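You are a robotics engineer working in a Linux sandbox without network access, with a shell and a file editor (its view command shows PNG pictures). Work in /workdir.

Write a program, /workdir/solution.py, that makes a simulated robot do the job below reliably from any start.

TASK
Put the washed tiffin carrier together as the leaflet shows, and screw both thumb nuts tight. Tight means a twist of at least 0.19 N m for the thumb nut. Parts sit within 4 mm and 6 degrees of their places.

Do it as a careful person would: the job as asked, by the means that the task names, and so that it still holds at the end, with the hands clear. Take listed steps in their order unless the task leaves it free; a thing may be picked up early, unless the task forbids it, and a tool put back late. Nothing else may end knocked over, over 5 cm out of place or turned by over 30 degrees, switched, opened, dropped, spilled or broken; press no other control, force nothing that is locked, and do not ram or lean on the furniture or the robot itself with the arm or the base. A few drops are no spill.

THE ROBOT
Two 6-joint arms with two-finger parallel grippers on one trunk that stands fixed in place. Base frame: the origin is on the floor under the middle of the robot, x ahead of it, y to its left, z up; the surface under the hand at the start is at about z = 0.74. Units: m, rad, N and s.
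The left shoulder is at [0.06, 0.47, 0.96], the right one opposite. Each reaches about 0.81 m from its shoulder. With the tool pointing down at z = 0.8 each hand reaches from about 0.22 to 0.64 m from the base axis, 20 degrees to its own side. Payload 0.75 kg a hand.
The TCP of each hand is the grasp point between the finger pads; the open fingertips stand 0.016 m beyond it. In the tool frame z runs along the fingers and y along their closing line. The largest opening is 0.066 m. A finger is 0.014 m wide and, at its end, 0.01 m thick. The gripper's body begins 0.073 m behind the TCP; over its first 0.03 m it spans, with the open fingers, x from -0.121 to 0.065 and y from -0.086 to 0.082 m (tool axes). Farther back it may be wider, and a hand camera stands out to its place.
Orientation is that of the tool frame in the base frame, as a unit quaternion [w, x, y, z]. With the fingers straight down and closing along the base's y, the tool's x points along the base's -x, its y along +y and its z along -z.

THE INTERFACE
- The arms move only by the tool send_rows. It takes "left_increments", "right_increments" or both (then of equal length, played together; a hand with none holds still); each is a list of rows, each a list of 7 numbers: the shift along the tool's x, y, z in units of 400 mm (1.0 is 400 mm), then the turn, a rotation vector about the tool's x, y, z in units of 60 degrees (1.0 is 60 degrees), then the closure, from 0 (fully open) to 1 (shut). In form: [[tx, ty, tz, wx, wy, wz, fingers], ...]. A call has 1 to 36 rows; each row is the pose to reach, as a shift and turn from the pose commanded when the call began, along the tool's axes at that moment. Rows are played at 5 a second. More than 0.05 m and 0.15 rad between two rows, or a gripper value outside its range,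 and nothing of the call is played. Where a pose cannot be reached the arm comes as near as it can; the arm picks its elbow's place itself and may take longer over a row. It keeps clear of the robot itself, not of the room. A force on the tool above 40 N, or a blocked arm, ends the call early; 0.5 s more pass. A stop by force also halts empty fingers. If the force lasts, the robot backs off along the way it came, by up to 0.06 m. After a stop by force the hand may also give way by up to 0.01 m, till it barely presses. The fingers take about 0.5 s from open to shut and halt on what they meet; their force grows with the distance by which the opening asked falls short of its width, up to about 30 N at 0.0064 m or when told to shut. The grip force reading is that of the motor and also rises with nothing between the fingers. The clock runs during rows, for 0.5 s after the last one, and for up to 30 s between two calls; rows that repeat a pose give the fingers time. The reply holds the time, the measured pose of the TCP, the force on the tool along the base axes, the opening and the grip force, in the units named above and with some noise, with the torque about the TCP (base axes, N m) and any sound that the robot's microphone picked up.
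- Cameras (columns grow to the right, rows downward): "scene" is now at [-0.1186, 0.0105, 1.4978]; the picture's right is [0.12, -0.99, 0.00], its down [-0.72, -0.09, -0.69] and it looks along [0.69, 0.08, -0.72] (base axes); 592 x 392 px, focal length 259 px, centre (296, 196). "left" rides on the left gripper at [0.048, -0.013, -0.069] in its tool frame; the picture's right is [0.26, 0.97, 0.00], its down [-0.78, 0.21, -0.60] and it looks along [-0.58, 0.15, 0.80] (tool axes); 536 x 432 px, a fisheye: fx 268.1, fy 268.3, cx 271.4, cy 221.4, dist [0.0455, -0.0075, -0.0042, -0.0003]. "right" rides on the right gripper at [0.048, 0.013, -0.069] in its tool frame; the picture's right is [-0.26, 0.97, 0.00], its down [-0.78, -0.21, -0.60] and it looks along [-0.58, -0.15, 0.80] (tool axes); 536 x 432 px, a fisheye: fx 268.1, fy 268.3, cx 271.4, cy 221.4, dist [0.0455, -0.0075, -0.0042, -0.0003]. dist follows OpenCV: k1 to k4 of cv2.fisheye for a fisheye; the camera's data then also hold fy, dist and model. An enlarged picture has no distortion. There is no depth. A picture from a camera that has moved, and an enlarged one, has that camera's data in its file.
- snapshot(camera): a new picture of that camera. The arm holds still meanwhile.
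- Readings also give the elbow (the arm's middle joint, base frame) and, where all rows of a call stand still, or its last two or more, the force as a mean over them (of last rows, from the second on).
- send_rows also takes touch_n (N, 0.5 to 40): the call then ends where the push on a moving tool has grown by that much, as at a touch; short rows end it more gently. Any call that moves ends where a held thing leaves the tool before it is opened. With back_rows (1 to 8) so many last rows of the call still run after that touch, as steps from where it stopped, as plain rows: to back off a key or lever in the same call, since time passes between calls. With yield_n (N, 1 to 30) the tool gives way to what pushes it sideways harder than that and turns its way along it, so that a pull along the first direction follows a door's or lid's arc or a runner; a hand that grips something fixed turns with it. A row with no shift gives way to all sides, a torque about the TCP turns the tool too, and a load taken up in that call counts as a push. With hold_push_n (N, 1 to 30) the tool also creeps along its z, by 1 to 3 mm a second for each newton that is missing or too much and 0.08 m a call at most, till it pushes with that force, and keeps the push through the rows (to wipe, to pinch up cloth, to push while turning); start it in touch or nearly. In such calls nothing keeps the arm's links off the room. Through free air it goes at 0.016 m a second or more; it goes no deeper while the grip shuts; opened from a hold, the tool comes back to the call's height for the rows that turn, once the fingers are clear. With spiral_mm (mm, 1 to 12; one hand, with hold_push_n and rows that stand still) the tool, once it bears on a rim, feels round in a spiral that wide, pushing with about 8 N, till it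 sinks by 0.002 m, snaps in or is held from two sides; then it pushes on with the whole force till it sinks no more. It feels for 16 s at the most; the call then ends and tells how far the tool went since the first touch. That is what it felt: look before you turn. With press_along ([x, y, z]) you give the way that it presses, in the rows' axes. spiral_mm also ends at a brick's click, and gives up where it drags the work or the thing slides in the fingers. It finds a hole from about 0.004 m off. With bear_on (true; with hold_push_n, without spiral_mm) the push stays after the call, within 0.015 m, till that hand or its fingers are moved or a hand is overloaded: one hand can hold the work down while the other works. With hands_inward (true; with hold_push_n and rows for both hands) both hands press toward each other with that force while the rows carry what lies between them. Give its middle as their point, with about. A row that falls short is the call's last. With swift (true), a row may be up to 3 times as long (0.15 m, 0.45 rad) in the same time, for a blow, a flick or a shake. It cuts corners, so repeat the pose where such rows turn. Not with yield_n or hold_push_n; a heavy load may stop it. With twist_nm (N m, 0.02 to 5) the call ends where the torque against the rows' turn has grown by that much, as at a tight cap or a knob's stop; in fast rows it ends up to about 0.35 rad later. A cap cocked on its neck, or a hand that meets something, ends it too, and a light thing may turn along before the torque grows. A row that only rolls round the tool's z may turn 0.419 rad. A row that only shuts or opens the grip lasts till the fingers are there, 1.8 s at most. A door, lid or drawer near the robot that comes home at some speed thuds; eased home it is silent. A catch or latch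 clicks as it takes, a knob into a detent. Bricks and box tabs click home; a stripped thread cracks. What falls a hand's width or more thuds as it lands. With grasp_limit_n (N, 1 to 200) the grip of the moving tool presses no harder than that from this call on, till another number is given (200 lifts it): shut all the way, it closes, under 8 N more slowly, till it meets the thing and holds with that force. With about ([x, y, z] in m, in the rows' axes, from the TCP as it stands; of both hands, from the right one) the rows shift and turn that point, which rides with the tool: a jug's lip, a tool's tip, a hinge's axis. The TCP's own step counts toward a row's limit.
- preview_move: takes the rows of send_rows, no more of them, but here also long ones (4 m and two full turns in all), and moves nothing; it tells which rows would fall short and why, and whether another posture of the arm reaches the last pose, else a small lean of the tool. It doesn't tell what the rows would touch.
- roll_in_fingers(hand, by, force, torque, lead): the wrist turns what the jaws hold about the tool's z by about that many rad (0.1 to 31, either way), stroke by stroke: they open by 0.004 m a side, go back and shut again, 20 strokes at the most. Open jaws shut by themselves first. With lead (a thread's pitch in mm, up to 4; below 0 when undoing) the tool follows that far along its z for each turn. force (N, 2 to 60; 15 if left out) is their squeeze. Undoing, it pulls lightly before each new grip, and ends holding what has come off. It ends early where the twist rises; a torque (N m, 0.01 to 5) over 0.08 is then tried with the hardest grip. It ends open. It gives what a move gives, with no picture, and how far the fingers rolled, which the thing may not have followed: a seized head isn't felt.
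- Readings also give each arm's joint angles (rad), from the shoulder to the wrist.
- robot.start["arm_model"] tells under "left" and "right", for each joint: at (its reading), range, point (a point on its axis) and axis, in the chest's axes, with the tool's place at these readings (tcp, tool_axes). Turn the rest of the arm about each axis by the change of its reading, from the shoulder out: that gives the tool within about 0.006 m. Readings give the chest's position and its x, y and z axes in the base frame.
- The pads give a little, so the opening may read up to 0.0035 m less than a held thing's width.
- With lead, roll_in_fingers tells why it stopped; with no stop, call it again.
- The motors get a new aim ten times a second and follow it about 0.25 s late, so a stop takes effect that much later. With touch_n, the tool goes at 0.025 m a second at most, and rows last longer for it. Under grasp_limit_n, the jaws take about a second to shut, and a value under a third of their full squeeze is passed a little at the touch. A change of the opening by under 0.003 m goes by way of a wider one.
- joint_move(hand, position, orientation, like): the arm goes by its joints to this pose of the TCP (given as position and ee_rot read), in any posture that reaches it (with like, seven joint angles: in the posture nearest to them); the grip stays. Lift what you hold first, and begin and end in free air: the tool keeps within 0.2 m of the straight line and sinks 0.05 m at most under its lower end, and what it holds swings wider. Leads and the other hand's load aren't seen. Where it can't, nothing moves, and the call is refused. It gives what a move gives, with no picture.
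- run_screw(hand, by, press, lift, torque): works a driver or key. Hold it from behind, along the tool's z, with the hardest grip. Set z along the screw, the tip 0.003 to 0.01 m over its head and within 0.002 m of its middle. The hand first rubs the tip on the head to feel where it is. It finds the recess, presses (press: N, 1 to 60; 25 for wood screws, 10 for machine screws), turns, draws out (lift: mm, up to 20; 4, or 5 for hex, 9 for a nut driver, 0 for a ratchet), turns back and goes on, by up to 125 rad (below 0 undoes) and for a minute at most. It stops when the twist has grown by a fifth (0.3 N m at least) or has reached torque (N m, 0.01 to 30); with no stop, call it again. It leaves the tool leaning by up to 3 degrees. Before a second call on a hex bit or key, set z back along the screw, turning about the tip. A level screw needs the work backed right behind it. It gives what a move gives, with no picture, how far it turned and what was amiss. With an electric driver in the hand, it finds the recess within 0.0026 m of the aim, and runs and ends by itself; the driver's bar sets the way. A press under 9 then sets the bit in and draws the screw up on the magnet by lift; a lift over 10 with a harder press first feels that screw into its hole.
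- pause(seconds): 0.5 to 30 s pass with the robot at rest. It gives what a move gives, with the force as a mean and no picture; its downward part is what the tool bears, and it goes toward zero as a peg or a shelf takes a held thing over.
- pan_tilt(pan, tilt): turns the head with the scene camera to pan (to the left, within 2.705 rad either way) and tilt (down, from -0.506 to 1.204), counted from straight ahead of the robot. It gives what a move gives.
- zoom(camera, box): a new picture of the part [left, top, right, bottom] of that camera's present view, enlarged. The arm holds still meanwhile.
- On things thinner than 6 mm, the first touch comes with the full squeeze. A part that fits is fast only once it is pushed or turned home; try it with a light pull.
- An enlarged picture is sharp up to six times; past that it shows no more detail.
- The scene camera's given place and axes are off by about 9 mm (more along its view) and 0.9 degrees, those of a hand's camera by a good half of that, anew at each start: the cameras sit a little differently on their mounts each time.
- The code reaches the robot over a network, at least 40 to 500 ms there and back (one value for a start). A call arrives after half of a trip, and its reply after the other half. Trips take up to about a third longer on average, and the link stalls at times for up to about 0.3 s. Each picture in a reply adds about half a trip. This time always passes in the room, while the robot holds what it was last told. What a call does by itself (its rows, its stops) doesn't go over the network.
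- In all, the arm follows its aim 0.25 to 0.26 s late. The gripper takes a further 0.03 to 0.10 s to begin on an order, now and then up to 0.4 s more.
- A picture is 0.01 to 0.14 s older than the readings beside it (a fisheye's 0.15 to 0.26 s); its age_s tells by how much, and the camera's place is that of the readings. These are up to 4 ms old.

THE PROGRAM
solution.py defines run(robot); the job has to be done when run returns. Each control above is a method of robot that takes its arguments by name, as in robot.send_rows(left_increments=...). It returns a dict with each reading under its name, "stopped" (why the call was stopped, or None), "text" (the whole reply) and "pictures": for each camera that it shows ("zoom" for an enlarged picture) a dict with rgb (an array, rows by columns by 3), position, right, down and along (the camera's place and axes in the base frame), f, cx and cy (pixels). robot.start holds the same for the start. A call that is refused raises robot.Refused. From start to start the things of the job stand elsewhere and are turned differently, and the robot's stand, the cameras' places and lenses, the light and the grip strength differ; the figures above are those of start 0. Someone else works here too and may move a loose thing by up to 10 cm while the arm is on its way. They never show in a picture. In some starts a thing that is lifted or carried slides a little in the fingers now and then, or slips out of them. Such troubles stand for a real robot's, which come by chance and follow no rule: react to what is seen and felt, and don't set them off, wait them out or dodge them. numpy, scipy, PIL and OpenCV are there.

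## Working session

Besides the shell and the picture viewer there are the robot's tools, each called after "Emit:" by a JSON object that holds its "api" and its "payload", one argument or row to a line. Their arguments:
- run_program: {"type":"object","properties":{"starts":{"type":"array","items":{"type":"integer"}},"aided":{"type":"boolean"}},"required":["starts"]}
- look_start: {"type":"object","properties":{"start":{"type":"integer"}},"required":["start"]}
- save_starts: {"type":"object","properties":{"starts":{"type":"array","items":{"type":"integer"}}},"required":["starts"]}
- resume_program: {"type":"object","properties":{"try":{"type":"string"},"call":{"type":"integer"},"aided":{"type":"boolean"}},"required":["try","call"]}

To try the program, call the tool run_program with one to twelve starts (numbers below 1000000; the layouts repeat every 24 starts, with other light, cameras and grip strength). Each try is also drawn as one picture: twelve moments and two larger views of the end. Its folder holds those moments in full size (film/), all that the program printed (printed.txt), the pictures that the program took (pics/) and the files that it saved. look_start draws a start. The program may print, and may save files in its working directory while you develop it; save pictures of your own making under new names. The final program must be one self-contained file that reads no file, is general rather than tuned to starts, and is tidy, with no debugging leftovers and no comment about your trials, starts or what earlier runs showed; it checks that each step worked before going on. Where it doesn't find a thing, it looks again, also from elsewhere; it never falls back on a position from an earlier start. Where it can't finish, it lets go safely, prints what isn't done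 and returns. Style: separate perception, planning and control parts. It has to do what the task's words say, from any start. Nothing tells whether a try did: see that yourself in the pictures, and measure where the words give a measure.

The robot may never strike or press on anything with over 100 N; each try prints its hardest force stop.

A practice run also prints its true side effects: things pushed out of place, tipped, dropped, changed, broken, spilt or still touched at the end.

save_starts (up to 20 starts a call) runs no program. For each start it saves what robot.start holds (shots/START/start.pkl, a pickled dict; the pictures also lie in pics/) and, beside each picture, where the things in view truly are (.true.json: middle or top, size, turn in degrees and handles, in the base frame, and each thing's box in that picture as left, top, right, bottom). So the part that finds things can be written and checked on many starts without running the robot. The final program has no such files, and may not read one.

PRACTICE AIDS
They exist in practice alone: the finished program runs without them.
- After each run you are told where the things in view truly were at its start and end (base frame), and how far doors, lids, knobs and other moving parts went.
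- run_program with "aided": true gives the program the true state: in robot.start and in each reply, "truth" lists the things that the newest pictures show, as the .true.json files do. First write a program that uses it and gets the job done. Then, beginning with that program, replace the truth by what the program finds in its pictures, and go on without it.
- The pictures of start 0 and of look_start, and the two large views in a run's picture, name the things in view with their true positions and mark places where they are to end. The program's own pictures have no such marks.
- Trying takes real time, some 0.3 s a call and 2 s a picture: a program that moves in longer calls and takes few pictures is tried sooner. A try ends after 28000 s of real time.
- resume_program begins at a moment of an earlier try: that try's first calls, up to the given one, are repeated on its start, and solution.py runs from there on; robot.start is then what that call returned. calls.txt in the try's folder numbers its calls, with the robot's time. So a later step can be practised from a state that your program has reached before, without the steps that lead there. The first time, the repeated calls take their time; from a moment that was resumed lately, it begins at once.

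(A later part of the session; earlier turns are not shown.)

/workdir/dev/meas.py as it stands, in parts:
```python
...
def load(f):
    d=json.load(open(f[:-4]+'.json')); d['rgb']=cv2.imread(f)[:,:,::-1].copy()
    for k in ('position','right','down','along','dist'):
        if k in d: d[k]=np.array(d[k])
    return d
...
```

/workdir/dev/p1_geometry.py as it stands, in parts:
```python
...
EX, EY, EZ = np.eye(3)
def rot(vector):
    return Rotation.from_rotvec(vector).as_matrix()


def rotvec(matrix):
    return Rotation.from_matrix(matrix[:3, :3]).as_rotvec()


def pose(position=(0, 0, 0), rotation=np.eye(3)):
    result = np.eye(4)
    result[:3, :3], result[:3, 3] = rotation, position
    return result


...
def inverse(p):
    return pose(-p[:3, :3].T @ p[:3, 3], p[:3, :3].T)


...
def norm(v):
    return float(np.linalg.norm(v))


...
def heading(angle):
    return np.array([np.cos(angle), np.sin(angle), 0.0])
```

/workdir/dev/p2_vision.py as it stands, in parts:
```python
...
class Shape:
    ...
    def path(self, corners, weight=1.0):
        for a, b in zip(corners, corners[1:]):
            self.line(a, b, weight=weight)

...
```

```bash
cd /workdir/dev; cat base.py kin.py meas.py mont.py dbg.py shapes_param.py
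```

```text
import numpy as np, time, pickle
from scipy.spatial.transform import Rotation as Rot
def q2R(q): return Rot.from_quat([q[1],q[2],q[3],q[0]]).as_matrix()
def R2q(R):
    q=Rot.from_matrix(R).as_quat(); return [float(q[3]),float(q[0]),float(q[1]),float(q[2])]
def rv(v): return Rot.from_rotvec(v).as_matrix()
def logR(R): return Rot.from_matrix(R).as_rotvec()
DOWN=np.diag([-1.,1,-1])
def Rz(a): return rv([0,0,a])
class B:
    def __init__(s,robot):
        s.r=robot; s.last=dict(robot.start); s.g={'left':0.,'right':0.}; s.log=[]
        s.cmd={h:s.pose(h) for h in s.g}
    def upd(s,r):
        s.last.update(r); return r
    def pose(s,h): return np.array(s.last[h+'_position']), q2R(s.last[h+'_ee_rot'])
    def rel(s,h,dp,dR=np.eye(3),g=None,step=0.03,astep=0.12,hold=0,**kw):
        p,R=s.cmd[h]
        t=R.T@np.array(dp,float); w=R.T@logR(dR)
        n=int(max(1,np.ceil(np.linalg.norm(t)/step),np.ceil(np.linalg.norm(w)/astep)))
        if g is not None: s.g[h]=g
        if n+hold>36:
            s.rel(h,np.array(dp)/2,rv(logR(dR)/2),g,step,astep,0,**kw); return s.rel(h,np.array(dp)/2,rv(logR(dR)/2),g,step,astep,hold,**kw)
        rows=[list(t*min(1,(i+1)/n)/0.4)+list(w*min(1,(i+1)/n)/(np.pi/3))+[s.g[h]] for i in range(n+hold)]
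        rows=[[float(x) for x in r] for r in rows]
        t0=time.time()
        r=s.upd(s.r.send_rows(**{h+'_increments':rows},**kw))
        s.cmd[h]=(p+dp,dR@R)
        s.dt=time.time()-t0
        return r
    def to(s,h,p,R=None,**kw):
        p0,R0=s.cmd[h]
        return s.rel(h,np.array(p)-p0,np.eye(3) if R is None else R@R0.T,**kw)
    def err(s,h):
        p,R=s.pose(h); pc,Rc=s.cmd[h]
        return np.round((p-pc)*1000,1), np.round(np.degrees(logR(R@Rc.T)),2)
    def zoom_at(s,cam,pic,P,half):
        d=np.array(P)-pic['position']; x,y,z=d@pic['right'],d@pic['down'],d@pic['along']
        if pic.get('model')=='fisheye':
            r=np.hypot(x,y); th=np.arctan2(r,z); k=pic['dist']; td=th*(1+k[0]*th**2+k[1]*th**4+k[2]*th**6+k[3]*th**8)
            u=pic['cx']+pic['f']*td*x/r; v=pic['cy']+pic['fy']*td*y/r
        else: u=pic['cx']+pic['f']*x/z; v=pic['cy']+pic['f']*y/z
        H,W=pic['rgb'].shape[:2]
        hx,hy=half if hasattr(half,'__len__') else (half,half)
        u=np.clip(u,hx,W-hx); v=np.clip(v,hy,H-hy)
        return s.r.zoom(camera=cam,box=[float(u-hx),float(v-hy),float(u+hx),float(v+hy)])['pictures']['zoom']
import numpy as np
from base import *
class Kin:
    """Product of exponentials from arm_model + analytic wrist split."""
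    def __init__(s,m,chest=(0,0,0.96)):
        idx=[i for i,r in enumerate(m['range']) if r[1]>r[0]]
        s.idx=idx
        s.at=np.array(m['at'])[idx]; s.rng=np.array(m['range'])[idx]
        s.pt=np.array(m['point'])[idx]+chest; s.ax=np.array(m['axis'])[idx]
        s.ax/=np.linalg.norm(s.ax,axis=1)[:,None]
        s.p0=np.array(m['tcp'])+chest
        u,_,vt=np.linalg.svd(np.array(m['tool_axes']).T); s.R0=u@vt
    def fk(s,q,jac=False):
        R=np.eye(3); t=np.zeros(3); A=[];P=[]
        for a,p,d in zip(s.ax,s.pt,np.array(q)-s.at):
            A.append(R@a); P.append(R@p+t)
            r=rv(a*d); t=t+R@(p-r@p); R=R@r
        p=R@s.p0+t; Rt=R@s.R0
        if not jac: return p,Rt
        J=np.array([np.r_[np.cross(a,p-c),a] for a,c in zip(A,P)]).T
        return p,Rt,J
    def ik(s,p,R,q0):
        q=np.array(q0,float)
        for i in range(60):
            pp,RR,J=s.fk(q,True); e=np.r_[p-pp,logR(R@RR.T)]
            if np.abs(e).max()<1e-6: break
            d=np.linalg.solve(J.T@J+1e-5*np.eye(6),J.T@e); q+=d*min(1,0.4/np.abs(d).max())
        return q,np.abs(e).max()
import json,cv2,numpy as np
def load(f):
    d=json.load(open(f[:-4]+'.json')); d['rgb']=cv2.imread(f)[:,:,::-1].copy()
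    for k in ('position','right','down','along','dist'):
        if k in d: d[k]=np.array(d[k])
    return d
def crop(f,x,y,w,h,s,out,gamma=1):
    im=cv2.imread(f)[y:y+h,x:x+w]; im=cv2.resize(im,None,fx=s,fy=s,interpolation=cv2.INTER_CUBIC)
    im=(255*(im/255.)**gamma).astype('uint8')
    if out: cv2.imwrite(out,im)
    return im
import cv2,glob,numpy as np,sys
def mont(fs,out,cols=3,w=592,gamma=1.0):
    ims=[]
    for f in fs:
        im=cv2.imread(f) if isinstance(f,str) else f.copy()
        im=cv2.resize(im,(w,int(im.shape[0]*w/im.shape[1])),interpolation=cv2.INTER_AREA)
        if gamma!=1: im=(255*(im/255.)**gamma).astype('uint8')
        if isinstance(f,str): cv2.putText(im,f.split('/')[-1][:-4],(4,14),0,0.5,(0,255,255),1)
        ims.append(im)
    h=max(i.shape[0] for i in ims)
    ims=[np.pad(i,((0,h-i.shape[0]),(0,0),(0,0))) for i in ims]
    while len(ims)%cols: ims.append(ims[0]*0)
    cv2.imwrite(out,np.vstack([np.hstack(ims[i:i+cols]) for i in range(0,len(ims),cols)]))
if __name__=='__main__':
    mont(sys.argv[4:],sys.argv[1],int(sys.argv[2]),int(sys.argv[3]))
from p2_vision import *
from meas import load
from mont import mont
def overlay(view,things,screens=(),s=2,gamma=0.8,box=None):
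    im=(255*(view.rgb[:,:,::-1]/255.)**gamma).astype('uint8')
    im=cv2.resize(im,None,fx=s,fy=s,interpolation=cv2.INTER_CUBIC)
    for t in things:
        o=Outline(view,t,[*things,*screens])
        if not len(o): continue
        o.search(4); g,b,_,_=o.pulls(1.2)
        for p,bb in zip(o.pixels,b):
            x,y=((p+0.5)*s-0.5)
            cv2.circle(im,(int(round(x)),int(round(y))),1 if s>1 else 0,(0,255,0) if bb>0.5 else (0,0,255),-1)
    if box is not None: im=im[box[1]*s:box[3]*s,box[0]*s:box[2]*s]
    return im
def fmt(d): return ' '.join(f'{x:6.1f}' for x in d[:3]*1000)+' |'+' '.join(f'{x:6.2f}' for x in np.degrees(d[3:]))
from p2_vision import *
class Fixed(Shape):
    def _line(self,a,b,side,shade,weight):
        a,b=np.asarray(a,float),np.asarray(b,float); n=max(4,int(round(norm(b-a)/0.02))*20+8)
        self.k=getattr(self,'k',0)
        return self._rows(a+np.outer((np.arange(n)+0.5)/n,b-a),unit(b-a),side,shade,weight)
    def _line(self,a,b,side,shade,weight):
        a,b=np.asarray(a,float),np.asarray(b,float); n=60
        return self._rows(a+np.outer((np.arange(n)+0.5)/n,b-a),unit(b-a),side,shade,weight)
    def circle(self, centre, radius, shade=0, weight=1.0, arc=(0, 2 * np.pi), side=None):
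        n=300 if radius>0.03 else 60
        angle = arc[0] + (np.arange(n) + 0.5) / n * (arc[1] - arc[0])
        out = np.c_[np.cos(angle), np.sin(angle), np.zeros(n)]
        self.samples = np.r_[self.samples, self._rows(centre + radius * out, np.cross(EZ, out), out if side is None else side, shade, weight)]
    def edges(self,eye):
        r=Shape.edges(self,eye); return np.c_[r,np.arange(len(r))]
P=lambda *a: np.array(a,float)*MM
G=dict(rod=73,rod_r=3,rod_h=181,thread=16,disc_r=64,disc_h=4,tab_w=12,tab_h=3.5,
 rim_ri=57.3,rim_ro=60.5,rim_zi=53.5,rim_zo=54,wall_r=60,lug_z=44,lug_t=4,lug_ro=10,lug_ri=5,lug=73,s1=20,s2=26,sw=1,bot_z=5,
 lid_r=61,lid_z=7,knob_r=11,knob_z=31,knob_lo=17,
 h_w=13,h_t=4,h_x=36,h_ut=3,h_hole=4,grip_r=8,grip_z=62,h_top=67,h_end=86,hole=73,
 nut_r=12.3,nut_z=17,nut_lo=4,nut_hole=3.3,nut_ro=12.7,col_r=8)
def frame(g,S=Shape):
    s=S(); s.circle(P(0,0,g['disc_h']),g['disc_r']*MM)
    s.cylinder((0,0),(g['disc_r']-0.4)*MM,0,(g['disc_h']-0.3)*MM)
    for k in (1,-1):
        w,h=g['tab_w'],g['tab_h']
        s.path([P(k*64,w,h),P(k*84,w,h),P(k*84,-w,h),P(k*64,-w,h)])
        s.limb(P(k*g['rod'],0,8),P(k*g['rod'],0,g['rod_h']-g['thread']),g['rod_r']*MM)
        s.limb(P(k*g['rod'],0,g['rod_h']-g['thread']),P(k*g['rod'],0,g['rod_h']-1),g['rod_r']*MM)
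        s.circle(P(k*g['rod'],0,g['rod_h']),2.2*MM)
        s.cylinder(P(k*g['rod'],0),2.6*MM,0,(g['rod_h']-1)*MM)
    return s
def tin(g,S=Shape):
    s=S(); s.circle(P(0,0,g['rim_zi']),g['rim_ri']*MM,shade=-1)
    s.circle(P(0,0,g['rim_zo']),g['rim_ro']*MM,shade=1)
    s.limb(P(0,0,8),P(0,0,40),g['wall_r']*MM)
    for z in (g['s1'],g['s2']):
        s.circle(P(0,0,z-g['sw']),g['wall_r']*MM,shade=1,side=EZ); s.circle(P(0,0,z+g['sw']),g['wall_r']*MM,shade=-1,side=EZ)
    s.cylinder((0,0),58.8*MM,0.003,0.0535,lid=False); s.walls.append((np.zeros(2),57.8*MM,0.003,0.0535))
    for k in (1,-1):
        c=P(k*g['lug'],0,g['lug_z']); a=0 if k>0 else np.pi
        s.circle(c,g['lug_ri']*MM); s.circle(c,g['lug_ro']*MM,arc=(a-2.4,a+2.4))
    return s
def lid(g,S=Shape):
    s=S(); s.circle(P(0,0,g['lid_z']),g['lid_r']*MM,shade=-1)
    s.circle(P(0,0,g['knob_z']),g['knob_r']*MM,shade=1)
    s.limb(P(0,0,g['knob_lo']),P(0,0,g['knob_z']),g['knob_r']*MM,shade=1)
    s.circle(P(0,0,g['knob_lo']),g['knob_r']*MM,shade=1)
    s.cylinder((0,0),(g['knob_r']-0.4)*MM,0,(g['knob_z']-0.3)*MM)
    return s
def handle(g,S=Shape):
    s=S(); w,t=g['h_w'],g['h_t']
    for k in (1,-1):
        x=g['h_x']
        s.path([P(k*(x+2),w,t),P(k*g['h_end'],w,t),P(k*g['h_end'],-w,t),P(k*(x+2),-w,t)])
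        s.circle(P(k*g['hole'],0,t),g['h_hole']*MM)
        for xx in (x,x-g['h_ut']): s.path([P(k*xx,w,t+1),P(k*xx,w,g['h_top']),P(k*xx,-w,g['h_top']),P(k*xx,-w,t+1)])
        s.box(P(k*(x-g['h_ut']+.3),-w+.3,0),P(k*(x-.3),w-.3,g['h_top']-.3)); s.box(P(k*x,-w+.3,0),P(k*(g['h_end']-.3),w-.3,t-.3))
    x=g['h_x']-g['h_ut']-1
    s.limb(P(-x,0,g['grip_z']),P(x,0,g['grip_z']),g['grip_r']*MM,shade=1)
    s.hull([P(k*x,(g['grip_r']-.4)*np.cos(a),g['grip_z']+(g['grip_r']-.4)*np.sin(a)) for k in (1,-1) for a in np.arange(12)*np.pi/6])
    return s
def nut(g,S=Shape):
    s=S(); s.circle(P(0,0,g['nut_z']),g['nut_r']*MM,shade=1); s.circle(P(0,0,g['nut_z']),g['nut_hole']*MM,shade=1)
    s.circle(P(0,0,g['nut_lo']),g['nut_ro']*MM,shade=1); s.limb(P(0,0,g['nut_lo']),P(0,0,g['nut_z']-1),g['nut_ro']*MM,shade=1)
    s.cylinder((0,0),11.8*MM,g['nut_lo']*MM,(g['nut_z']-.3)*MM)
    return s
def board(g,S=Shape):
    s=S(3*MM); s.path([P(330,180,0),P(-330,180,0),P(-330,-180,0),P(330,-180,0),P(330,180,0)]); return s
MAKE={'carrier frame':frame,'food tin':tin,'tin lid':lid,'carrying handle':handle,'thumb nut':nut,'brown draining board':board}
MOUNT={h:pose([0.0477,s*0.01265,-0.0696],orthonormal(np.array([[-s*.2563,-.7757,-.5767],[.9666,-s*.2057,-s*.1529],[0,-.5966,.8025]]))) for h,s in (('right',1),('left',-1))}
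def truth_things(start,g=G,S=Shape):
    import json
    out=[]
    for t in json.load(open(f'/workdir/shots/{start%24}/pics/000_scene.true.json'))['things']:
        if t['name'] in MAKE:
            z=t['foot_top_z'][1 if 'board' in t['name'] else 0]
            n=Node(upright(*t['centre'][:2],z,t['yaw']*DEG),MAKE[t['name']](g,S)); n.name=t['name']; n.truth=t; out.append(n)
    return out
```

```bash
cd /workdir; cat dev/calib.py; cat shots/3/pics/000_scene.true.json | python3 -c "import json,sys; d=json.load(sys.stdin); [print(t) for t in d['things']]; print([k for k in d])"; ls runs; ls tmp
```

```text
from dbg import *; from shapes_param import *
import pickle
def calibrate(groups,g,names,reaches=(4,3,2,2),sig=1.0,report=True):
    """groups: list of (views, things(with .make), beliefs{node:(mean,stiff)}, screens_by_view)"""
    g=dict(g); g0=dict(g)
    for reach in reaches:
        packs=[]
        for views,things,beliefs,scr in groups:
            for t in things: t.shape=t.make(g,Fixed)
            outs=[Outline(v,t,list(things)+scr(v)) for v in views for t in things if getattr(t,'only',v) is v or v in getattr(t,'views',[v]) and not hasattr(t,'only')]
            outs=[o for o in outs if len(o)>3]
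            cache={}
            for o in outs:
                o.search(reach*1.5); eye=apply(inverse(o.thing.pose),o.view.eye); idx=o.rows[:,11].astype(int); o.d={}
                for k,n in enumerate(names):
                    key=(o.thing.make,n)
                    if key not in cache:
                        sh=o.thing.make({**g,n:g[n]+0.01},Fixed); cache[key]=sh if np.abs(sh.edges(eye)-o.thing.shape.edges(eye)).max()>0 else None
                    if cache[key] is not None: o.d[k]=(cache[key].edges(eye)[idx,:3]-o.rows[:,:3])/0.01
            packs.append(outs)
        for blur in np.maximum(reach*np.array([.6,.45,.33,.33]),0.8):
            m=len(names); H=np.eye(m)/sig**2; b=np.array([g0[n]-g[n] for n in names])/sig**2; back=[]
            for (views,things,beliefs,scr),outs in zip(groups,packs):
                slots={n:slice(m+6*i,m+6*i+6) for i,n in enumerate(beliefs)}; N=m+6*len(slots)
                A=np.zeros((N,N)); r=np.zeros(N)
                for n,s in slots.items(): A[s,s]=beliefs[n][1]; r[s]=beliefs[n][1]@difference(beliefs[n][0],n.pose)
                for o in outs:
                    gap,bel,gr,w=o.pulls(blur); J=np.zeros((len(gap),N))
                    for n,sg in ((o.thing,1),(o.view.camera,-1)):
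                        if n in slots: J[:,slots[n]]=sg*np.c_[gr,np.cross(w-n.pose[:3,3],gr)]
                    if getattr(o.view,'geo',True):
                        for k,d in o.d.items(): J[:,k]=((d@o.thing.pose[:3,:3].T)*gr).sum(1)
                    W=J.T*(o.weight*bel/(blur**2+(0.2*MM)**2*(gr**2).sum(1)))*getattr(o.view,'w',1); A+=W@J; r+=W@gap
                Ai=np.linalg.inv(A[m:,m:]); H+=A[:m,:m]-A[:m,m:]@Ai@A[m:,:m]; b+=r[:m]-A[:m,m:]@Ai@r[m:]; back.append((slots,Ai,A[m:,:m],r[m:]))
            dg=np.linalg.solve(H,b)
            for k,n in enumerate(names): g[n]+=dg[k]
            for (slots,Ai,B,r),outs in zip(back,packs):
                st=np.r_[dg,Ai@(r-B@dg)]
                for n,s in slots.items(): n.pose=nudged(n.pose,st[s])
                for o in outs:
                    for k,d in o.d.items(): o.rows[:,:3]+=d*dg[k]
        if report: print(', '.join(f'{n}={g[n]:.2f}' for n in names),flush=True)
    for views,things,beliefs,scr in groups:
        for t in things: t.shape=t.make(g,Fixed)
    return g
def finger_screen(w):
    sh=Shape()
    for s in (1,-1):
        f=lambda p:np.array([p[0],s*(p[1]+w/2),p[2]])
        sh.hull([f(np.array(p)*MM) for p in [(6,-0.5,21.5),(-6,-0.5,21.5),(6,3,21.5),(-6,3,21.5),(-32,5,-55),(-32,30,-55),(24,5,-50),(24,28,-50),(19,22,-34),(-32,5,-73),(15,30,-73)]])
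    return sh
{'name': 'carrier frame', 'centre': [0.423, 0.004, 0.841], 'size': [0.168, 0.128, 0.181], 'yaw': -89.0, 'tilt': 0, 'foot_top_z': [0.75, 0.931], 'box': [237, 121, 293, 177]}
{'name': 'food tin', 'centre': [0.553, -0.311, 0.777], 'size': [0.166, 0.121, 0.055], 'yaw': -38.0, 'tilt': 0, 'foot_top_z': [0.75, 0.805], 'box': [331, 103, 365, 136]}
{'name': 'food tin', 'centre': [0.322, 0.197, 0.777], 'size': [0.166, 0.121, 0.055], 'yaw': -75.0, 'tilt': 0, 'foot_top_z': [0.75, 0.805], 'box': [185, 170, 237, 211]}
{'name': 'food tin', 'centre': [0.551, 0.254, 0.777], 'size': [0.166, 0.121, 0.055], 'yaw': 91.0, 'tilt': 0, 'foot_top_z': [0.75, 0.805], 'box': [171, 122, 215, 157]}
{'name': 'tin lid', 'centre': [0.353, -0.25, 0.766], 'size': [0.122, 0.122, 0.032], 'yaw': 70.0, 'tilt': 0, 'foot_top_z': [0.75, 0.782], 'box': [327, 153, 362, 182]}
{'name': 'carrying handle', 'centre': [0.579, 0.048, 0.786], 'size': [0.172, 0.026, 0.072], 'yaw': -81.0, 'tilt': 0, 'foot_top_z': [0.75, 0.822], 'box': [231, 115, 276, 140]}
{'name': 'thumb nut', 'centre': [0.328, -0.109, 0.758], 'size': [0.026, 0.026, 0.017], 'yaw': 78.0, 'tilt': 0, 'foot_top_z': [0.75, 0.767], 'box': [302, 175, 310, 183]}
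{'name': 'thumb nut', 'centre': [0.525, -0.03, 0.758], 'size': [0.026, 0.026, 0.017], 'yaw': -171.0, 'tilt': 0, 'foot_top_z': [0.75, 0.767], 'box': [272, 135, 279, 142]}
{'name': 'brown draining board', 'centre': [0.443, 0.005, 0.745], 'size': [0.66, 0.36, 0.01], 'yaw': -89.0, 'tilt': 0, 'foot_top_z': [0.74, 0.75], 'box': [172, 114, 373, 220]}
{'name': 'tiffin carrier leaflet', 'centre': [0.767, 0.048, 0.873], 'size': [0.42, 0.193, 0.265], 'yaw': -90.0, 'tilt': 0, 'foot_top_z': [0.74, 1.005], 'box': [174, 21, 303, 116]}
['time_s', 'things']
002_start1
004_start18
005_start18
006_start18
007_start18
008_start0
008_start19
008_start22
008_start3
a.png
a0.png
a19.png
a22.png
a3.png
all0.png
all1.png
b.png
c.png
cal1.py
cal2.py
cal3.py
cal4.py
cal_0.pkl
cal_19.pkl
cal_22.pkl
cal_3.pkl
fing.pkl
fing.py
g.pkl
o0.txt
o19.txt
o22.txt
o3.txt
tri.py
```

View /workdir/start0/pics/000_scene.png

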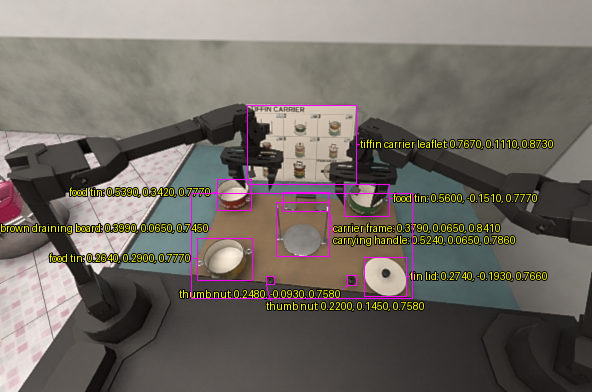

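```bash
cd /workdir; ls runs/004_start18/pics | head -50; ls runs/008_start3/pics | head -20; cd dev; python3 mont.py ../tmp/a.png 3 592 $(ls ../runs/008_start3/pics/*zoom*.png | head -6)
```

```text
000_left.json
000_left.png
000_right.json
000_right.png
000_scene.json
000_scene.png
001_zoom.json
001_zoom.png
002_zoom.json
002_zoom.png
003_zoom.json
003_zoom.png
004_zoom.json
004_zoom.png
005_zoom.json
005_zoom.png
006_zoom.json
006_zoom.png
007_zoom.json
007_zoom.png
008_zoom.json
008_zoom.png
009_zoom.json
009_zoom.png
011_zoom.json
011_zoom.png
012_right.json
012_right.png
013_zoom.json
013_zoom.png
000_left.json
000_left.png
000_right.json
000_right.png
000_scene.json
000_scene.png
006_zoom.json
006_zoom.png
007_zoom.json
007_zoom.png
008_zoom.json
008_zoom.png
009_zoom.json
009_zoom.png
010_zoom.json
010_zoom.png
011_zoom.json
011_zoom.png
015_left.json
015_left.png
```

View /workdir/tmp/a.png

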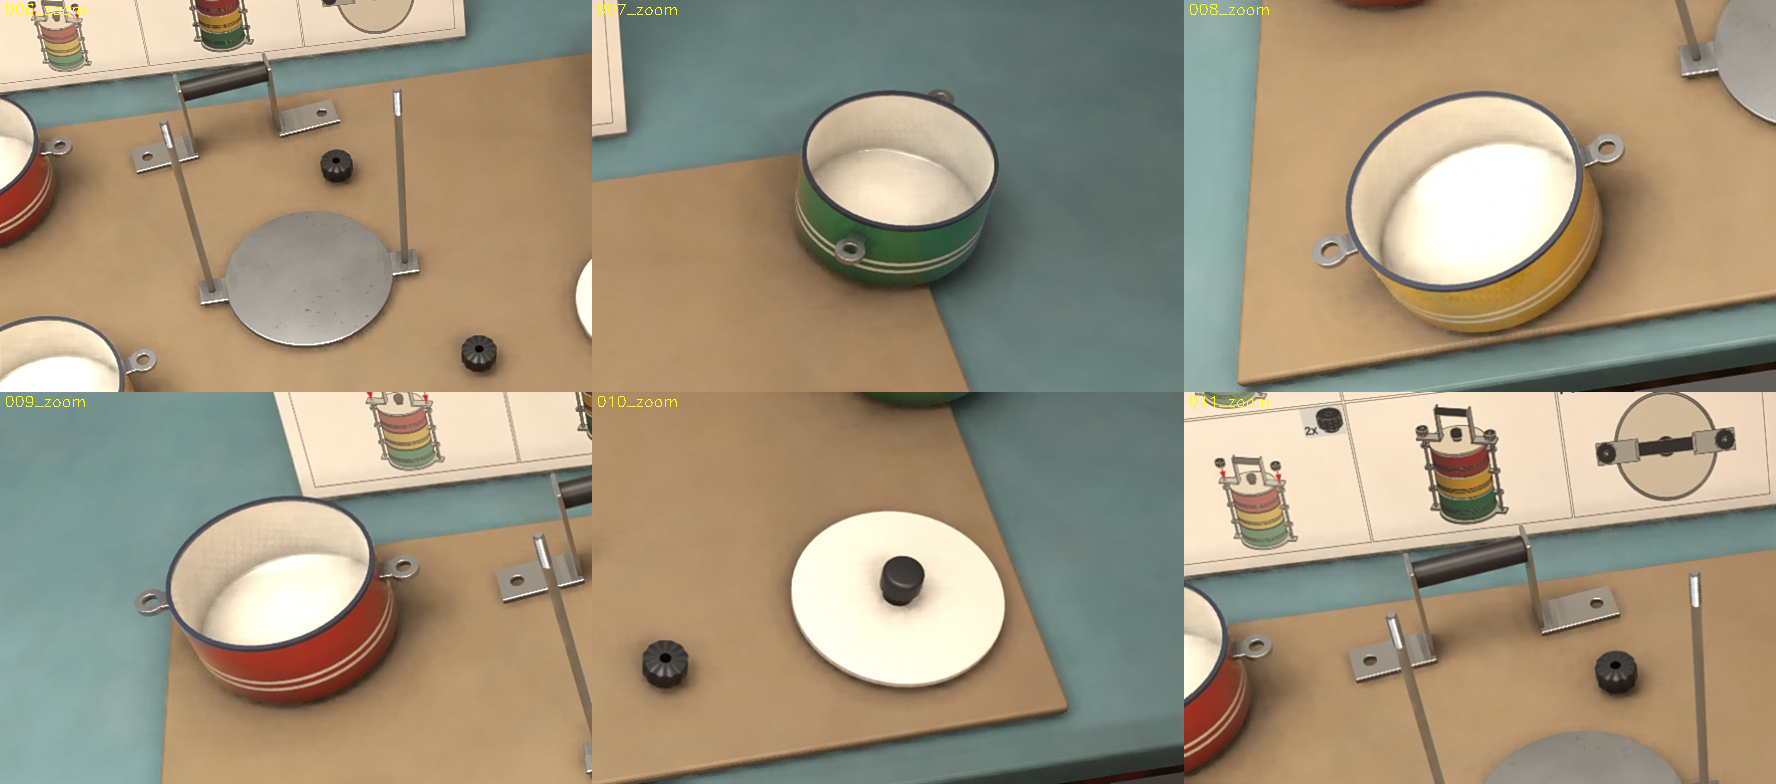

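```bash
cd /workdir; python3 -c "
import pickle,numpy as np
np.set_printoptions(precision=4,suppress=True)
for s in (0,6):
  d=pickle.load(open(f'shots/{s}/start.pkl','rb'))
  if s==0: print(list(d.keys()))
  for h in ('left','right'):
    m=d['arm_model'][h]
    for k,v in m.items():
        if s==0 or k in('point',): print(h,k,np.array(v).tolist())
  print(d['chest position'],d['chest axes'],d['head pan, tilt'])
"; cat tmp/cal4.py | head -70
```

```text
['stopped', 'text', 'time_s', 'left_position', 'left_ee_rot', 'left_force', 'left_wrist_torque', 'left_gripper_width', 'left_finger_force', 'left_joint angles', 'left_elbow', 'right_position', 'right_ee_rot', 'right_force', 'right_wrist_torque', 'right_gripper_width', 'right_finger_force', 'right_joint angles', 'right_elbow', 'chest position', 'chest axes', 'head pan, tilt', 'pictures', 'arm_model']
left at [0.73199, 0.22969, 0.00017, 1.44688, 0.0, 1.48685, 0.72798]
left range [[-3.05433, 3.05433], [-1.81514, 1.22173], [0.0, 0.0], [0.03491, 3.10669], [-3.05433, 3.05433], [-1.8326, 2.19911], [-3.05433, 3.05433]]
left point [[0.06, 0.47, -0.048], [0.06, 0.47, 0.0], [0.06, 0.47, 0.0], [0.154, 0.3856, 0.2786], [0.3019, 0.2527, 0.2574], [0.3759, 0.1862, 0.2469], [0.3742, 0.1878, 0.1422]]
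left axis [[0.0, 0.0, -1.0], [0.6683, 0.7439, 0.0], [0.0, 0.0, 0.0], [0.6683, 0.7439, 0.0], [-0.7397, 0.6646, 0.1056], [0.6683, 0.7439, 0.0], [0.0162, -0.0146, 0.9998]]
left slides [False, False, False, False, False, False, False]
left tcp [0.3727, 0.1892, 0.0472]
left tool_axes [[-0.9999, 0.0031, 0.0155], [0.0033, 0.9999, 0.0146], [-0.0154, 0.0146, -0.9998]]
right at [0.94562, 0.4688, 0.0, 1.1013, 0.00122, 1.59523, 0.93794]
right range [[-3.05433, 3.05433], [-1.81514, 1.22173], [0.0, 0.0], [0.03491, 3.10669], [-3.05433, 3.05433], [-1.8326, 2.19911], [-3.05433, 3.05433]]
right point [[0.06, -0.47, -0.0481], [0.06, -0.47, 0.0], [0.06, -0.47, 0.0], [0.1704, -0.317, 0.2407], [0.2875, -0.1549, 0.2409], [0.346, -0.0738, 0.241], [0.3444, -0.0757, 0.1363]]
right axis [[0.0, 0.0, 1.0], [-0.8108, 0.5853, 0.0], [0.0, 0.0, 0.0], [-0.8108, 0.5853, 0.0], [0.5853, 0.8108, 0.0008], [-0.8108, 0.5853, 0.0012], [-0.0148, -0.0184, -0.9997]]
right slides [False, False, False, False, False, False, False]
right tcp [0.3431, -0.0775, 0.0413]
right tool_axes [[-0.9999, -0.0068, 0.0141], [-0.007, 0.9998, -0.0183], [-0.014, -0.0184, -0.9997]]
[-0.0001, 0.0001, 0.9599] [[1.0, 0.0, 0.0], [0.0, 1.0, 0.0], [0.0, 0.0, 1.0]] [0.119, 0.81]
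left point [[0.06, 0.47, -0.0481], [0.06, 0.47, 0.0], [0.06, 0.47, 0.0], [0.1869, 0.2836, 0.2067], [0.2977, 0.1207, 0.2411], [0.3531, 0.0393, 0.2584], [0.3516, 0.0415, 0.1537]]
right point [[0.06, -0.47, -0.048], [0.06, -0.47, 0.0], [0.06, -0.47, 0.0], [0.1081, -0.4313, 0.2996], [0.2637, -0.3059, 0.292], [0.3415, -0.2432, 0.2883], [0.3398, -0.2445, 0.1835]]
[-0.0, -0.0001, 0.96] [[1.0, -0.0002, 0.0], [0.0002, 1.0, 0.0], [0.0, 0.0, 1.0]] [0.037, 0.672]
import sys,pickle,glob; sys.path.insert(0,'dev')
from calib import *
g=dict(ax=4.9,ay=1.5,az=20,bx=-4.9,by=1.2,cx=-26.6,cy=6.4,dx=15.4,dy=16.3,ey=1.2)
def mk(w,h):
    def fingers(g,S=Shape):
        sh=S()
        A=P(g['ax'],g['ay'],g['az']);B=P(g['bx'],g['by'],g['az']);C=P(g['cx'],g['cy'],-43);D=P(g['dx'],g['dy'],-23)
        for s in (1,-1):
            f=lambda p:np.array([p[0],s*(p[1]+w/2),p[2]])
            sh.line(f(A),f(A+(D-A)*(0.9 if w>0.03 else 0.7)),side=[0,s,0],shade=1)
            if w>0.02:
                sh.line(f(B),f(C),side=[0,-s,0],shade=1)
            if w>0.04: sh.line(f(P(g['ax'],g['ey'],g['az'])),f(B),side=[0,-s,0],shade=1)
        return sh
    return fingers
groups=[]; 
for s in (0,3,19,22):
    D=pickle.load(open(f'runs/008_start{s}/data.pkl','rb')); C=pickle.load(open(f'tmp/cal_{s}.pkl','rb'))
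    for h in ('left','right'):
        c=Node(C['mount'][h]); V=[];T=[]
        for d in [d for d in D if d['cam']==h][:4]:
            v=View(d['pics'][0],c); t=Node(np.eye(4)); t.make=mk(d['last'][h+'_gripper_width'],h); t.only=v; V.append(v); T.append(t); v.h=h
        groups.append((V,T,{c:(MOUNT[h],spread(.004,.4*DEG))},lambda v:[]))
pp=pickle.load(open('tmp/fing.pkl','rb')); k=0
for s in range(24):
    for h in ('left','right'):
        c=Node(shifted(pp[k][1],[0,0,0.004])); k+=1
        v=View(load(f'shots/{s}/pics/000_{h}.png'),c); t=Node(np.eye(4)); t.make=mk(0.066,h); v.h=h
        groups.append(([v],[t],{c:(MOUNT[h],spread(.004,.4*DEG))},lambda v:[]))
g=calibrate(groups,g,list(g),reaches=(5,3,2,2),sig=5)
for h in MOUNT:
    d=np.array([difference(G_[0][0].camera.pose,MOUNT[h]) for G_ in groups if G_[0][0].h==h]); print(h,fmt(d.mean(0)),fmt(d.std(0)))
for V,T,b,_ in groups[:8]:
    r=[]
    for v,t in zip(V,T):
        o=Outline(v,t,[]); o.search(3); gp,bl,_,_=o.pulls(1); r.append(np.sqrt((gp**2*bl).sum()/bl.sum()))
    print(fmt(difference(V[0].camera.pose,MOUNT[V[0].h])),np.round(r,2))
V,T,_,_=groups[1]
mont([overlay(v,[t],box=(0,120,536,432)) for v,t in zip(V,T)],'tmp/a.png',2,800)
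```

```bash
cd /workdir; python3 -c "
import pickle,numpy as np
d=pickle.load(open('shots/0/start.pkl','rb'))
for k in d:
    if k.startswith('right'): print(k,d[k])
print({k:v for k,v in d['pictures']['right'].items() if k!='rgb'})
print(d['text'])
"; tail -30 runs/006_start18/calls.txt; cat runs/006_start18/printed.txt | head -60
```

```text
right_position [0.3431, -0.0774, 1.0013]
right_ee_rot [-0.007, -0.004, 1.0, -0.01]
right_force [0.0, 0.6, 0.6]
right_wrist_torque [-0.03, 0.01, -0.01]
right_gripper_width 0.066
right_finger_force 0.2
right_joint angles [0.946, 0.469, 0.0, 1.101, 0.002, 1.595, 0.937]
right_elbow [0.1669, -0.3171, 1.2008]
{'position': array([ 0.2967, -0.0642,  1.0716]), 'right': array([ 0.2489,  0.9683, -0.0222]), 'down': array([ 0.7858, -0.1884,  0.5891]), 'along': array([ 0.5662, -0.1641, -0.8078]), 'f': 268.1, 'cx': 271.4, 'cy': 221.4, 'fy': 268.3, 'dist': array([ 0.0455, -0.0075, -0.0042, -0.0003]), 'model': 'fisheye', 'age_s': 0.207}
time_s: 0.0
left_position: [0.3727, 0.1891, 1.0072]
left_ee_rot: [-0.008, 0.002, 1.0, 0.007]
left_force: [-0.2, 0.3, 0.7]
left_wrist_torque: [-0.02, -0.03, -0.01]
left_gripper_width: 0.0662
left_finger_force: 0.0
left_joint angles: [0.731, 0.23, 0.0, 1.447, 0.0, 1.487, 0.728]
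left_elbow: [0.1511, 0.3853, 1.2395]
right_position: [0.3431, -0.0774, 1.0013]
right_ee_rot: [-0.007, -0.004, 1.0, -0.01]
right_force: [0.0, 0.6, 0.6]
right_wrist_torque: [-0.03, 0.01, -0.01]
right_gripper_width: 0.066
right_finger_force: 0.2
right_joint angles: [0.946, 0.469, 0.0, 1.101, 0.002, 1.595, 0.937]
right_elbow: [0.1669, -0.3171, 1.2008]
chest position: [-0.0001, 0.0001, 0.9599]
chest axes: [[1.0, 0.0, 0.0], [0.0, 1.0, 0.0], [0.0, 0.0, 1.0]]
head pan, tilt: [0.119, 0.81]
12 10.7 s zoom
13 12.4 s send_rows
14 14.3 s send_rows
15 14.8 s snapshot
16 15.4 s zoom
17 16.9 s send_rows
18 19.7 s send_rows
19 20.1 s snapshot
20 20.8 s zoom
21 23.1 s send_rows
22 24.6 s send_rows
23 25.1 s snapshot
24 25.7 s zoom
25 27.6 s send_rows
26 29.6 s send_rows
27 30.0 s snapshot
28 30.6 s zoom
29 31.2 s zoom
30 33.4 s send_rows
31 35.1 s send_rows
32 36.4 s send_rows
33 39.0 s send_rows
34 39.4 s snapshot
35 41.4 s pause
36 43.5 s send_rows
37 43.9 s snapshot
38 46.9 s send_rows
39 49.4 s send_rows
40 51.5 s send_rows
41 53.0 s send_rows
fk err [0.4 0.1 0. ] [ 0.04  0.   -0.04] [ 0.614 -0.124  2.103 -0.003  1.168  0.613] (array([ 2.2,  0.2, -3.8]), array([-0.34,  0.11,  0.11]))
fk err [-0.5  0.  -0.3] [0.   0.01 0.11] [ 0.756  0.248  2.215 -0.01   0.672  0.761] (array([ 5. , -0.7,  3.2]), array([ 0.  , -0.57,  0.  ]))
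fk err [-0.2 -0.5 -0.2] [-0.05 -0.    0.02] [ 0.894  0.227  2.32  -0.016  0.604  0.904] (array([ 4.4, -3.2, -4.1]), array([-0.69, -0.11,  0.11]))
fk err [0.2 0.1 0.1] [ 0.04  0.04 -0.1 ] [ 0.412 -0.045  2.548 -0.005  0.635  0.417] (array([ 6.8, -0.3,  1.7]), array([-0.11, -0.34,  0.  ]))
fk err [ 0.1 -0.1 -0. ] [ 0.15 -0.07  0.04] [ 0.422  0.541  1.536 -0.003  1.072  0.422] (array([-4.3,  0.7,  1.3]), array([-0.46,  0.34,  0.  ]))
fk err [-0.3  0.2 -0.5] [-0.1   0.07 -0.04] [ 0.707  0.262  1.557 -0.005  1.332  0.702] (array([-1.5, -3.4,  1.4]), array([-0.46,  0.11,  0.34]))
fk err [-0.4  0.2 -0.4] [-0.06 -0.01  0.11] [0.501 0.637 1.339 0.293 1.033 0.37 ] (array([ 2.7, -1.5,  6.6]), array([-0.39, -0.52, -0.43]))
time_s: 39.0
left_position: [0.4017, 0.5853, 0.9524]
left_ee_rot: [-0.014, -0.001, 1.0, -0.005]
left_force: [-0.3, -0.5, -0.1]
left_mean force: [-0.6, -0.06, -0.41]
left_wrist_torque: [0.03, -0.06, -0.02]
left_gripper_width: 0.066
left_finger_force: 0.0
left_joint angles: [-0.325, 0.084, 0.0, 1.834, 0.0, 1.253, -0.325]
left_elbow: [0.1401, 0.497, 1.2551]
right_position: [0.3863, -0.195, 0.9108]
right_ee_rot: [0.004, -0.001, 1.0, -0.004]
right_force: [0.5, -0.8, 3.5]
right_mean force: [1.0, -0.63, 2.41]
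right_wrist_torque: [0.03, 0.0, 0.02]
right_gripper_width: 0.0051
right_finger_force: 32.3
right_joint angles: [0.705, 0.314, 0.0, 1.653, -0.012, 1.171, 0.707]
right_elbow: [0.1733, -0.3706, 1.2287]
right joints allow a turn about the tool's z of: [2.269, -3.665]
chest position: [-0.0001, 0.0001, 0.9603]
chest axes: [[1.0, 0.0, 0.0], [0.0, 1.0, 0.0], [0.0, 0.0, 1.0]]
head pan, tilt: [-0.269, 0.895]
[0.5, -1.7, 4.5] [0.12, -0.07, 0.03]
time_s: 43.5
left_position: [0.4018, 0.5854, 0.9525]
left_ee_rot: [-0.014, -0.001, 1.0, -0.005]
left_force: [-0.4, 0.2, -0.6]
left_wrist_torque: [0.03, 0.02, 0.03]
left_gripper_width: 0.066
left_finger_force: 0.0
left_joint angles: [-0.325, 0.084, 0.0, 1.834, 0.0, 1.253, -0.325]
left_elbow: [0.1401, 0.497, 1.2551]
right_position: [0.3792, -0.1974, 0.9243]
right_ee_rot: [-0.013, 0.0, 1.0, -0.017]
right_force: [0.4, 0.7, -7.5]
right_wrist_torque: [-0.17, -0.02, 0.02]
right_gripper_width: 0.0051
right_finger_force: 31.8
right_joint angles: [0.71, 0.305, 0.0, 1.62, -0.009, 1.258, 0.712]
right_elbow: [0.1692, -0.373, 1.2274]
right joints allow a turn about the tool's z of: [2.269, -3.665]
chest position: [-0.0001, 0.0001, 0.9603]
chest axes: [[1.0, 0.0, 0.0], [0.0, 1.0, 0.0], [0.0, 0.0, 1.0]]
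head pan, tilt: [-0.269, 0.895]
[{'name': 'carrier frame', 'centre': [0.377, -0.124, 0.852], 'size': [0.168, 0.128, 0.181], 'yaw': -93.0, 'tilt': 3, 'foot_top_z': [0.757, 0.948]}]
[5.2, 3.7, -4.0] [-0.29, 0.05, -0.02]
time_s: 49.4
left_position: [0.4018, 0.5854, 0.9525]
left_ee_rot: [-0.014, -0.001, 1.0, -0.005]
left_force: [0.2, -0.6, 0.2]
left_wrist_torque: [0.03, 0.01, 0.01]
left_gripper_width: 0.066
```

```bash
cd /workdir/dev; cat > p4_linkage.py <<'EOF'
from p1_geometry import *  #DEV

# ======================================================================================
# The arm's kinematics, for any number of postures at once.
# ======================================================================================

JOINTS = [0, 1, 3, 4, 5, 6]       # the readings list one more joint, which is fixed


def turns(axis, angles):
    return rot(np.reshape(angles, (-1, 1)) * axis).reshape(np.shape(angles) + (3, 3))


class Linkage:
    """Waist, shoulder, elbow and a spherical wrist. Angles about upright axes count counter-clockwise."""

    def __init__(self, model, chest):
        points, at = np.array(model["point"])[JOINTS], np.array(model["at"])[JOINTS]
        self.sense = np.array([1, 1, 1, 1, 1, 1.0])
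        self.sense[[0, 3, 5]] = np.sign(model["axis"][0][2])
        self.range = np.sort(np.array(model["range"])[JOINTS] * self.sense[:, None], 1)
        self.shoulder = points[1] + chest
        upper = points[2] - points[1]
        self.upper, self.fore, self.hand = norm(upper), norm(points[4] - points[2]), norm(model["tcp"] - points[4])
        self.crook = np.arctan2(upper @ heading(at[0] * self.sense[0]), upper[2]) - at[1]

    def chain(self, q):
        """Elbow, wrist, tool pose and the six joint axes."""
        q = np.asarray(q, float)
        waist = turns(EZ, q[..., 0])
        fore = waist @ turns(EY, q[..., 1] + q[..., 2])
        rolled = fore @ turns(EZ, q[..., 3])
        tool = np.zeros(q.shape[:-1] + (4, 4))
        tool[..., :3, :3] = rolled @ turns(EY, q[..., 4]) @ turns(EZ, q[..., 5])
        elbow = self.shoulder + self.upper * (waist @ turns(EY, q[..., 1] + self.crook))[..., 2]
        wrist = elbow + self.fore * fore[..., 2]
        tool[..., :3, 3], tool[..., 3, 3] = wrist + self.hand * tool[..., :3, 2], 1
        axes = np.stack([waist[..., 2], waist[..., 1], waist[..., 1], fore[..., 2], rolled[..., 1], tool[..., :3, 2]], -2)
        return elbow, wrist, tool, axes

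    def tool(self, q):
        return self.chain(q)[2]

    def jacobian(self, q):
        """The nudge of the tool per radian of each joint, one column a joint."""
        elbow, wrist, tool, axes = self.chain(q)
        levers = tool[:3, 3] - np.array([self.shoulder, self.shoulder, elbow, wrist, wrist, wrist])
        return np.r_[np.cross(axes, levers).T, axes.T]

    def joints(self, tool):
        """The elbow-up posture that reaches the pose, or comes nearest to it."""
        wrist = tool[..., :3, 3] - self.hand * tool[..., :3, 2] - self.shoulder
        distance = np.linalg.norm(wrist, axis=-1)
        bend = np.arccos(((distance ** 2 - self.upper ** 2 - self.fore ** 2) / (2 * self.upper * self.fore)).clip(-1, 1))
        lean = np.arccos(wrist[..., 2] / distance) - np.arctan2(self.fore * np.sin(bend), self.upper + self.fore * np.cos(bend))
        waist = np.arctan2(wrist[..., 1], wrist[..., 0])
        rest = np.swapaxes(turns(EZ, waist) @ turns(EY, lean + bend), -1, -2) @ tool[..., :3, :3]
        return np.stack([waist, lean - self.crook, bend + self.crook, np.arctan2(rest[..., 1, 2], rest[..., 0, 2]),
                         np.arccos(rest[..., 2, 2].clip(-1, 1)), np.arctan2(rest[..., 2, 1], -rest[..., 2, 0])], -1)

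    def room(self, q):
        """How far a posture is from the joints' limits, the stretched elbow and the straight wrist, in rad."""
        low, high = self.range.T.copy()
        low[[2, 3, 4]], high[3] = (self.crook + 0.25, -1.9, 0.1), 1.9
        return np.minimum(q - low, high - q).min(-1)
EOF
cat > ../solution.py <<'EOF'
import sys,os,pickle; sys.path.insert(0,'/workdir/dev')
from p4_linkage import *
def rd(r,h):
    q=r[h+'_ee_rot']; return pose(r[h+'_position'],Rotation.from_quat([*q[1:],q[0]]).as_matrix())
def run(robot):
    L=[]; rng=np.random.RandomState(0)
    K={h:Linkage(robot.start['arm_model'][h],robot.start['chest position']) for h in ('left','right')}
    cmd={h:rd(robot.start,h) for h in K}
    def go(qs,n=None,hold=0,tag=''):
        rows={}
        q0={h:K[h].joints(cmd[h]) for h in K}
        if n is None: n=int(max(np.ceil(np.abs(qs[h]-q0[h]).max()/0.05) for h in K))
        for h in K:
            R=[]
            for i in range(n+hold):
                T=inverse(cmd[h])@K[h].tool(q0[h]+(qs[h]-q0[h])*min(1,(i+1)/n))
                R.append([float(x) for x in np.r_[T[:3,3]/0.4,rotvec(T)/(np.pi/3),0]])
            rows[h+'_increments']=R; cmd[h]=K[h].tool(qs[h])
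        r=robot.send_rows(**rows)
        log(r,tag)
    def log(r,tag):
        L.append({'tag':tag,**{h:(K[h].joints(cmd[h]),K[h].joints(rd(r,h)),np.array(r[h+'_joint angles'])[JOINTS]*K[h].sense,r[h+'_force']) for h in K}})
    D=np.diag([-1.,1,-1])
    for c in ([0.38,0.25,1.0],[0.52,0.33,0.97],[0.3,0.5,0.9]):
        qs={h:K[h].joints(pose(np.array(c)*[1,s,1],D)) for h,s in (('left',1),('right',-1))}
        go(qs,tag='big'); log(robot.pause(seconds=1),'pause'); log(robot.pause(seconds=5),'pause5')
        for d in [0.003]*8+[-0.003]*12+[0.01]*4+[-0.01]*4+[0.03,-0.03,0.03,-0.03]:
            qs={h:qs[h]+d*np.array([1,1,-1,2,2,2]) for h in K}; go(qs,n=1,hold=1,tag='step')
        for i in range(8):
            d=rng.randn(6)*0.06; go({h:qs[h]+d for h in K},n=6,tag='rand')
    pickle.dump(L,open('log.pkl','wb'))
EOF
```

```text
(no output)
```

Emit:
{"api": "run_program", "payload": {
  "starts": [0,3,19]
}}

```text
start 0: the program ran to its end; ended at 190 s after 129 calls; force stops 0; side effects: none; picture: runs/009_start0/film.png
truly, at the start (base frame, m): carrier frame middle [0.379, 0.065, 0.841], turned -90.0 degrees; food tin middle [0.56, -0.151, 0.777], turned 89.0 degrees; food tin middle [0.264, 0.29, 0.777], turned -68.0 degrees; food tin middle [0.539, 0.342, 0.777], turned 63.0 degrees; tin lid middle [0.274, -0.193, 0.766], turned 95.0 degrees; carrying handle middle [0.524, 0.065, 0.786], turned -87.0 degrees; thumb nut middle [0.248, -0.093, 0.758], turned 86.0 degrees; thumb nut middle [0.22, 0.145, 0.758], turned -110.0 degrees; brown draining board middle [0.399, 0.065, 0.745], turned -90.0 degrees; tiffin carrier leaflet middle [0.767, 0.111, 0.873], turned -87.0 degrees
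truly, at the end (base frame, m): carrier frame middle [0.379, 0.065, 0.841], turned -90.0 degrees; food tin middle [0.56, -0.151, 0.777], turned 89.0 degrees; food tin middle [0.264, 0.29, 0.777], turned -68.0 degrees; food tin middle [0.539, 0.342, 0.777], turned 63.0 degrees; tin lid middle [0.274, -0.193, 0.766], turned 95.0 degrees; carrying handle middle [0.524, 0.065, 0.786], turned -87.0 degrees; thumb nut middle [0.248, -0.093, 0.758], turned 86.0 degrees; thumb nut middle [0.22, 0.145, 0.758], turned -110.0 degrees

start 3: the program ran to its end; ended at 174 s after 129 calls; force stops 0; side effects: none; picture: runs/009_start3/film.png
truly, at the start (base frame, m): carrier frame middle [0.423, 0.004, 0.841], turned -89.0 degrees; food tin middle [0.553, -0.311, 0.777], turned -38.0 degrees; food tin middle [0.322, 0.197, 0.777], turned -75.0 degrees; food tin middle [0.551, 0.254, 0.777], turned 91.0 degrees; tin lid middle [0.353, -0.25, 0.766], turned 70.0 degrees; carrying handle middle [0.579, 0.048, 0.786], turned -81.0 degrees; thumb nut middle [0.328, -0.109, 0.758], turned 78.0 degrees; thumb nut middle [0.525, -0.03, 0.758], turned -171.0 degrees; brown draining board middle [0.443, 0.005, 0.745], turned -89.0 degrees; tiffin carrier leaflet middle [0.767, 0.048, 0.873], turned -90.0 degrees
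truly, at the end (base frame, m): carrier frame middle [0.423, 0.004, 0.841], turned -89.0 degrees; food tin middle [0.553, -0.311, 0.777], turned -38.0 degrees; food tin middle [0.322, 0.197, 0.777], turned -75.0 degrees; food tin middle [0.551, 0.254, 0.777], turned 91.0 degrees; tin lid middle [0.353, -0.25, 0.766], turned 70.0 degrees; carrying handle middle [0.579, 0.048, 0.786], turned -81.0 degrees; thumb nut middle [0.328, -0.109, 0.758], turned 78.0 degrees; thumb nut middle [0.525, -0.03, 0.758], turned -171.0 degrees

start 19: the program ran to its end; ended at 167 s after 129 calls; force stops 0; side effects: none; picture: runs/009_start19/film.png
truly, at the start (base frame, m): carrier frame middle [0.425, 0.018, 0.841], turned -90.0 degrees; food tin middle [0.536, -0.297, 0.777], turned -77.0 degrees; food tin middle [0.321, 0.308, 0.777], turned -99.0 degrees; food tin middle [0.571, 0.246, 0.777], turned -145.0 degrees; tin lid middle [0.355, -0.263, 0.766], turned -11.0 degrees; carrying handle middle [0.599, -0.002, 0.786], turned -143.0 degrees; thumb nut middle [0.29, 0.127, 0.758], turned 159.0 degrees; thumb nut middle [0.29, -0.001, 0.758], turned 88.0 degrees; brown draining board middle [0.445, 0.018, 0.745], turned -90.0 degrees
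truly, at the end (base frame, m): carrier frame middle [0.425, 0.018, 0.841], turned -90.0 degrees; food tin middle [0.536, -0.297, 0.777], turned -77.0 degrees; food tin middle [0.321, 0.308, 0.777], turned -99.0 degrees; food tin middle [0.571, 0.246, 0.777], turned -145.0 degrees; tin lid middle [0.355, -0.263, 0.766], turned -11.0 degrees; carrying handle middle [0.599, -0.002, 0.786], turned -143.0 degrees; thumb nut middle [0.29, 0.127, 0.758], turned 159.0 degrees; thumb nut middle [0.29, -0.001, 0.758], turned 88.0 degrees
```

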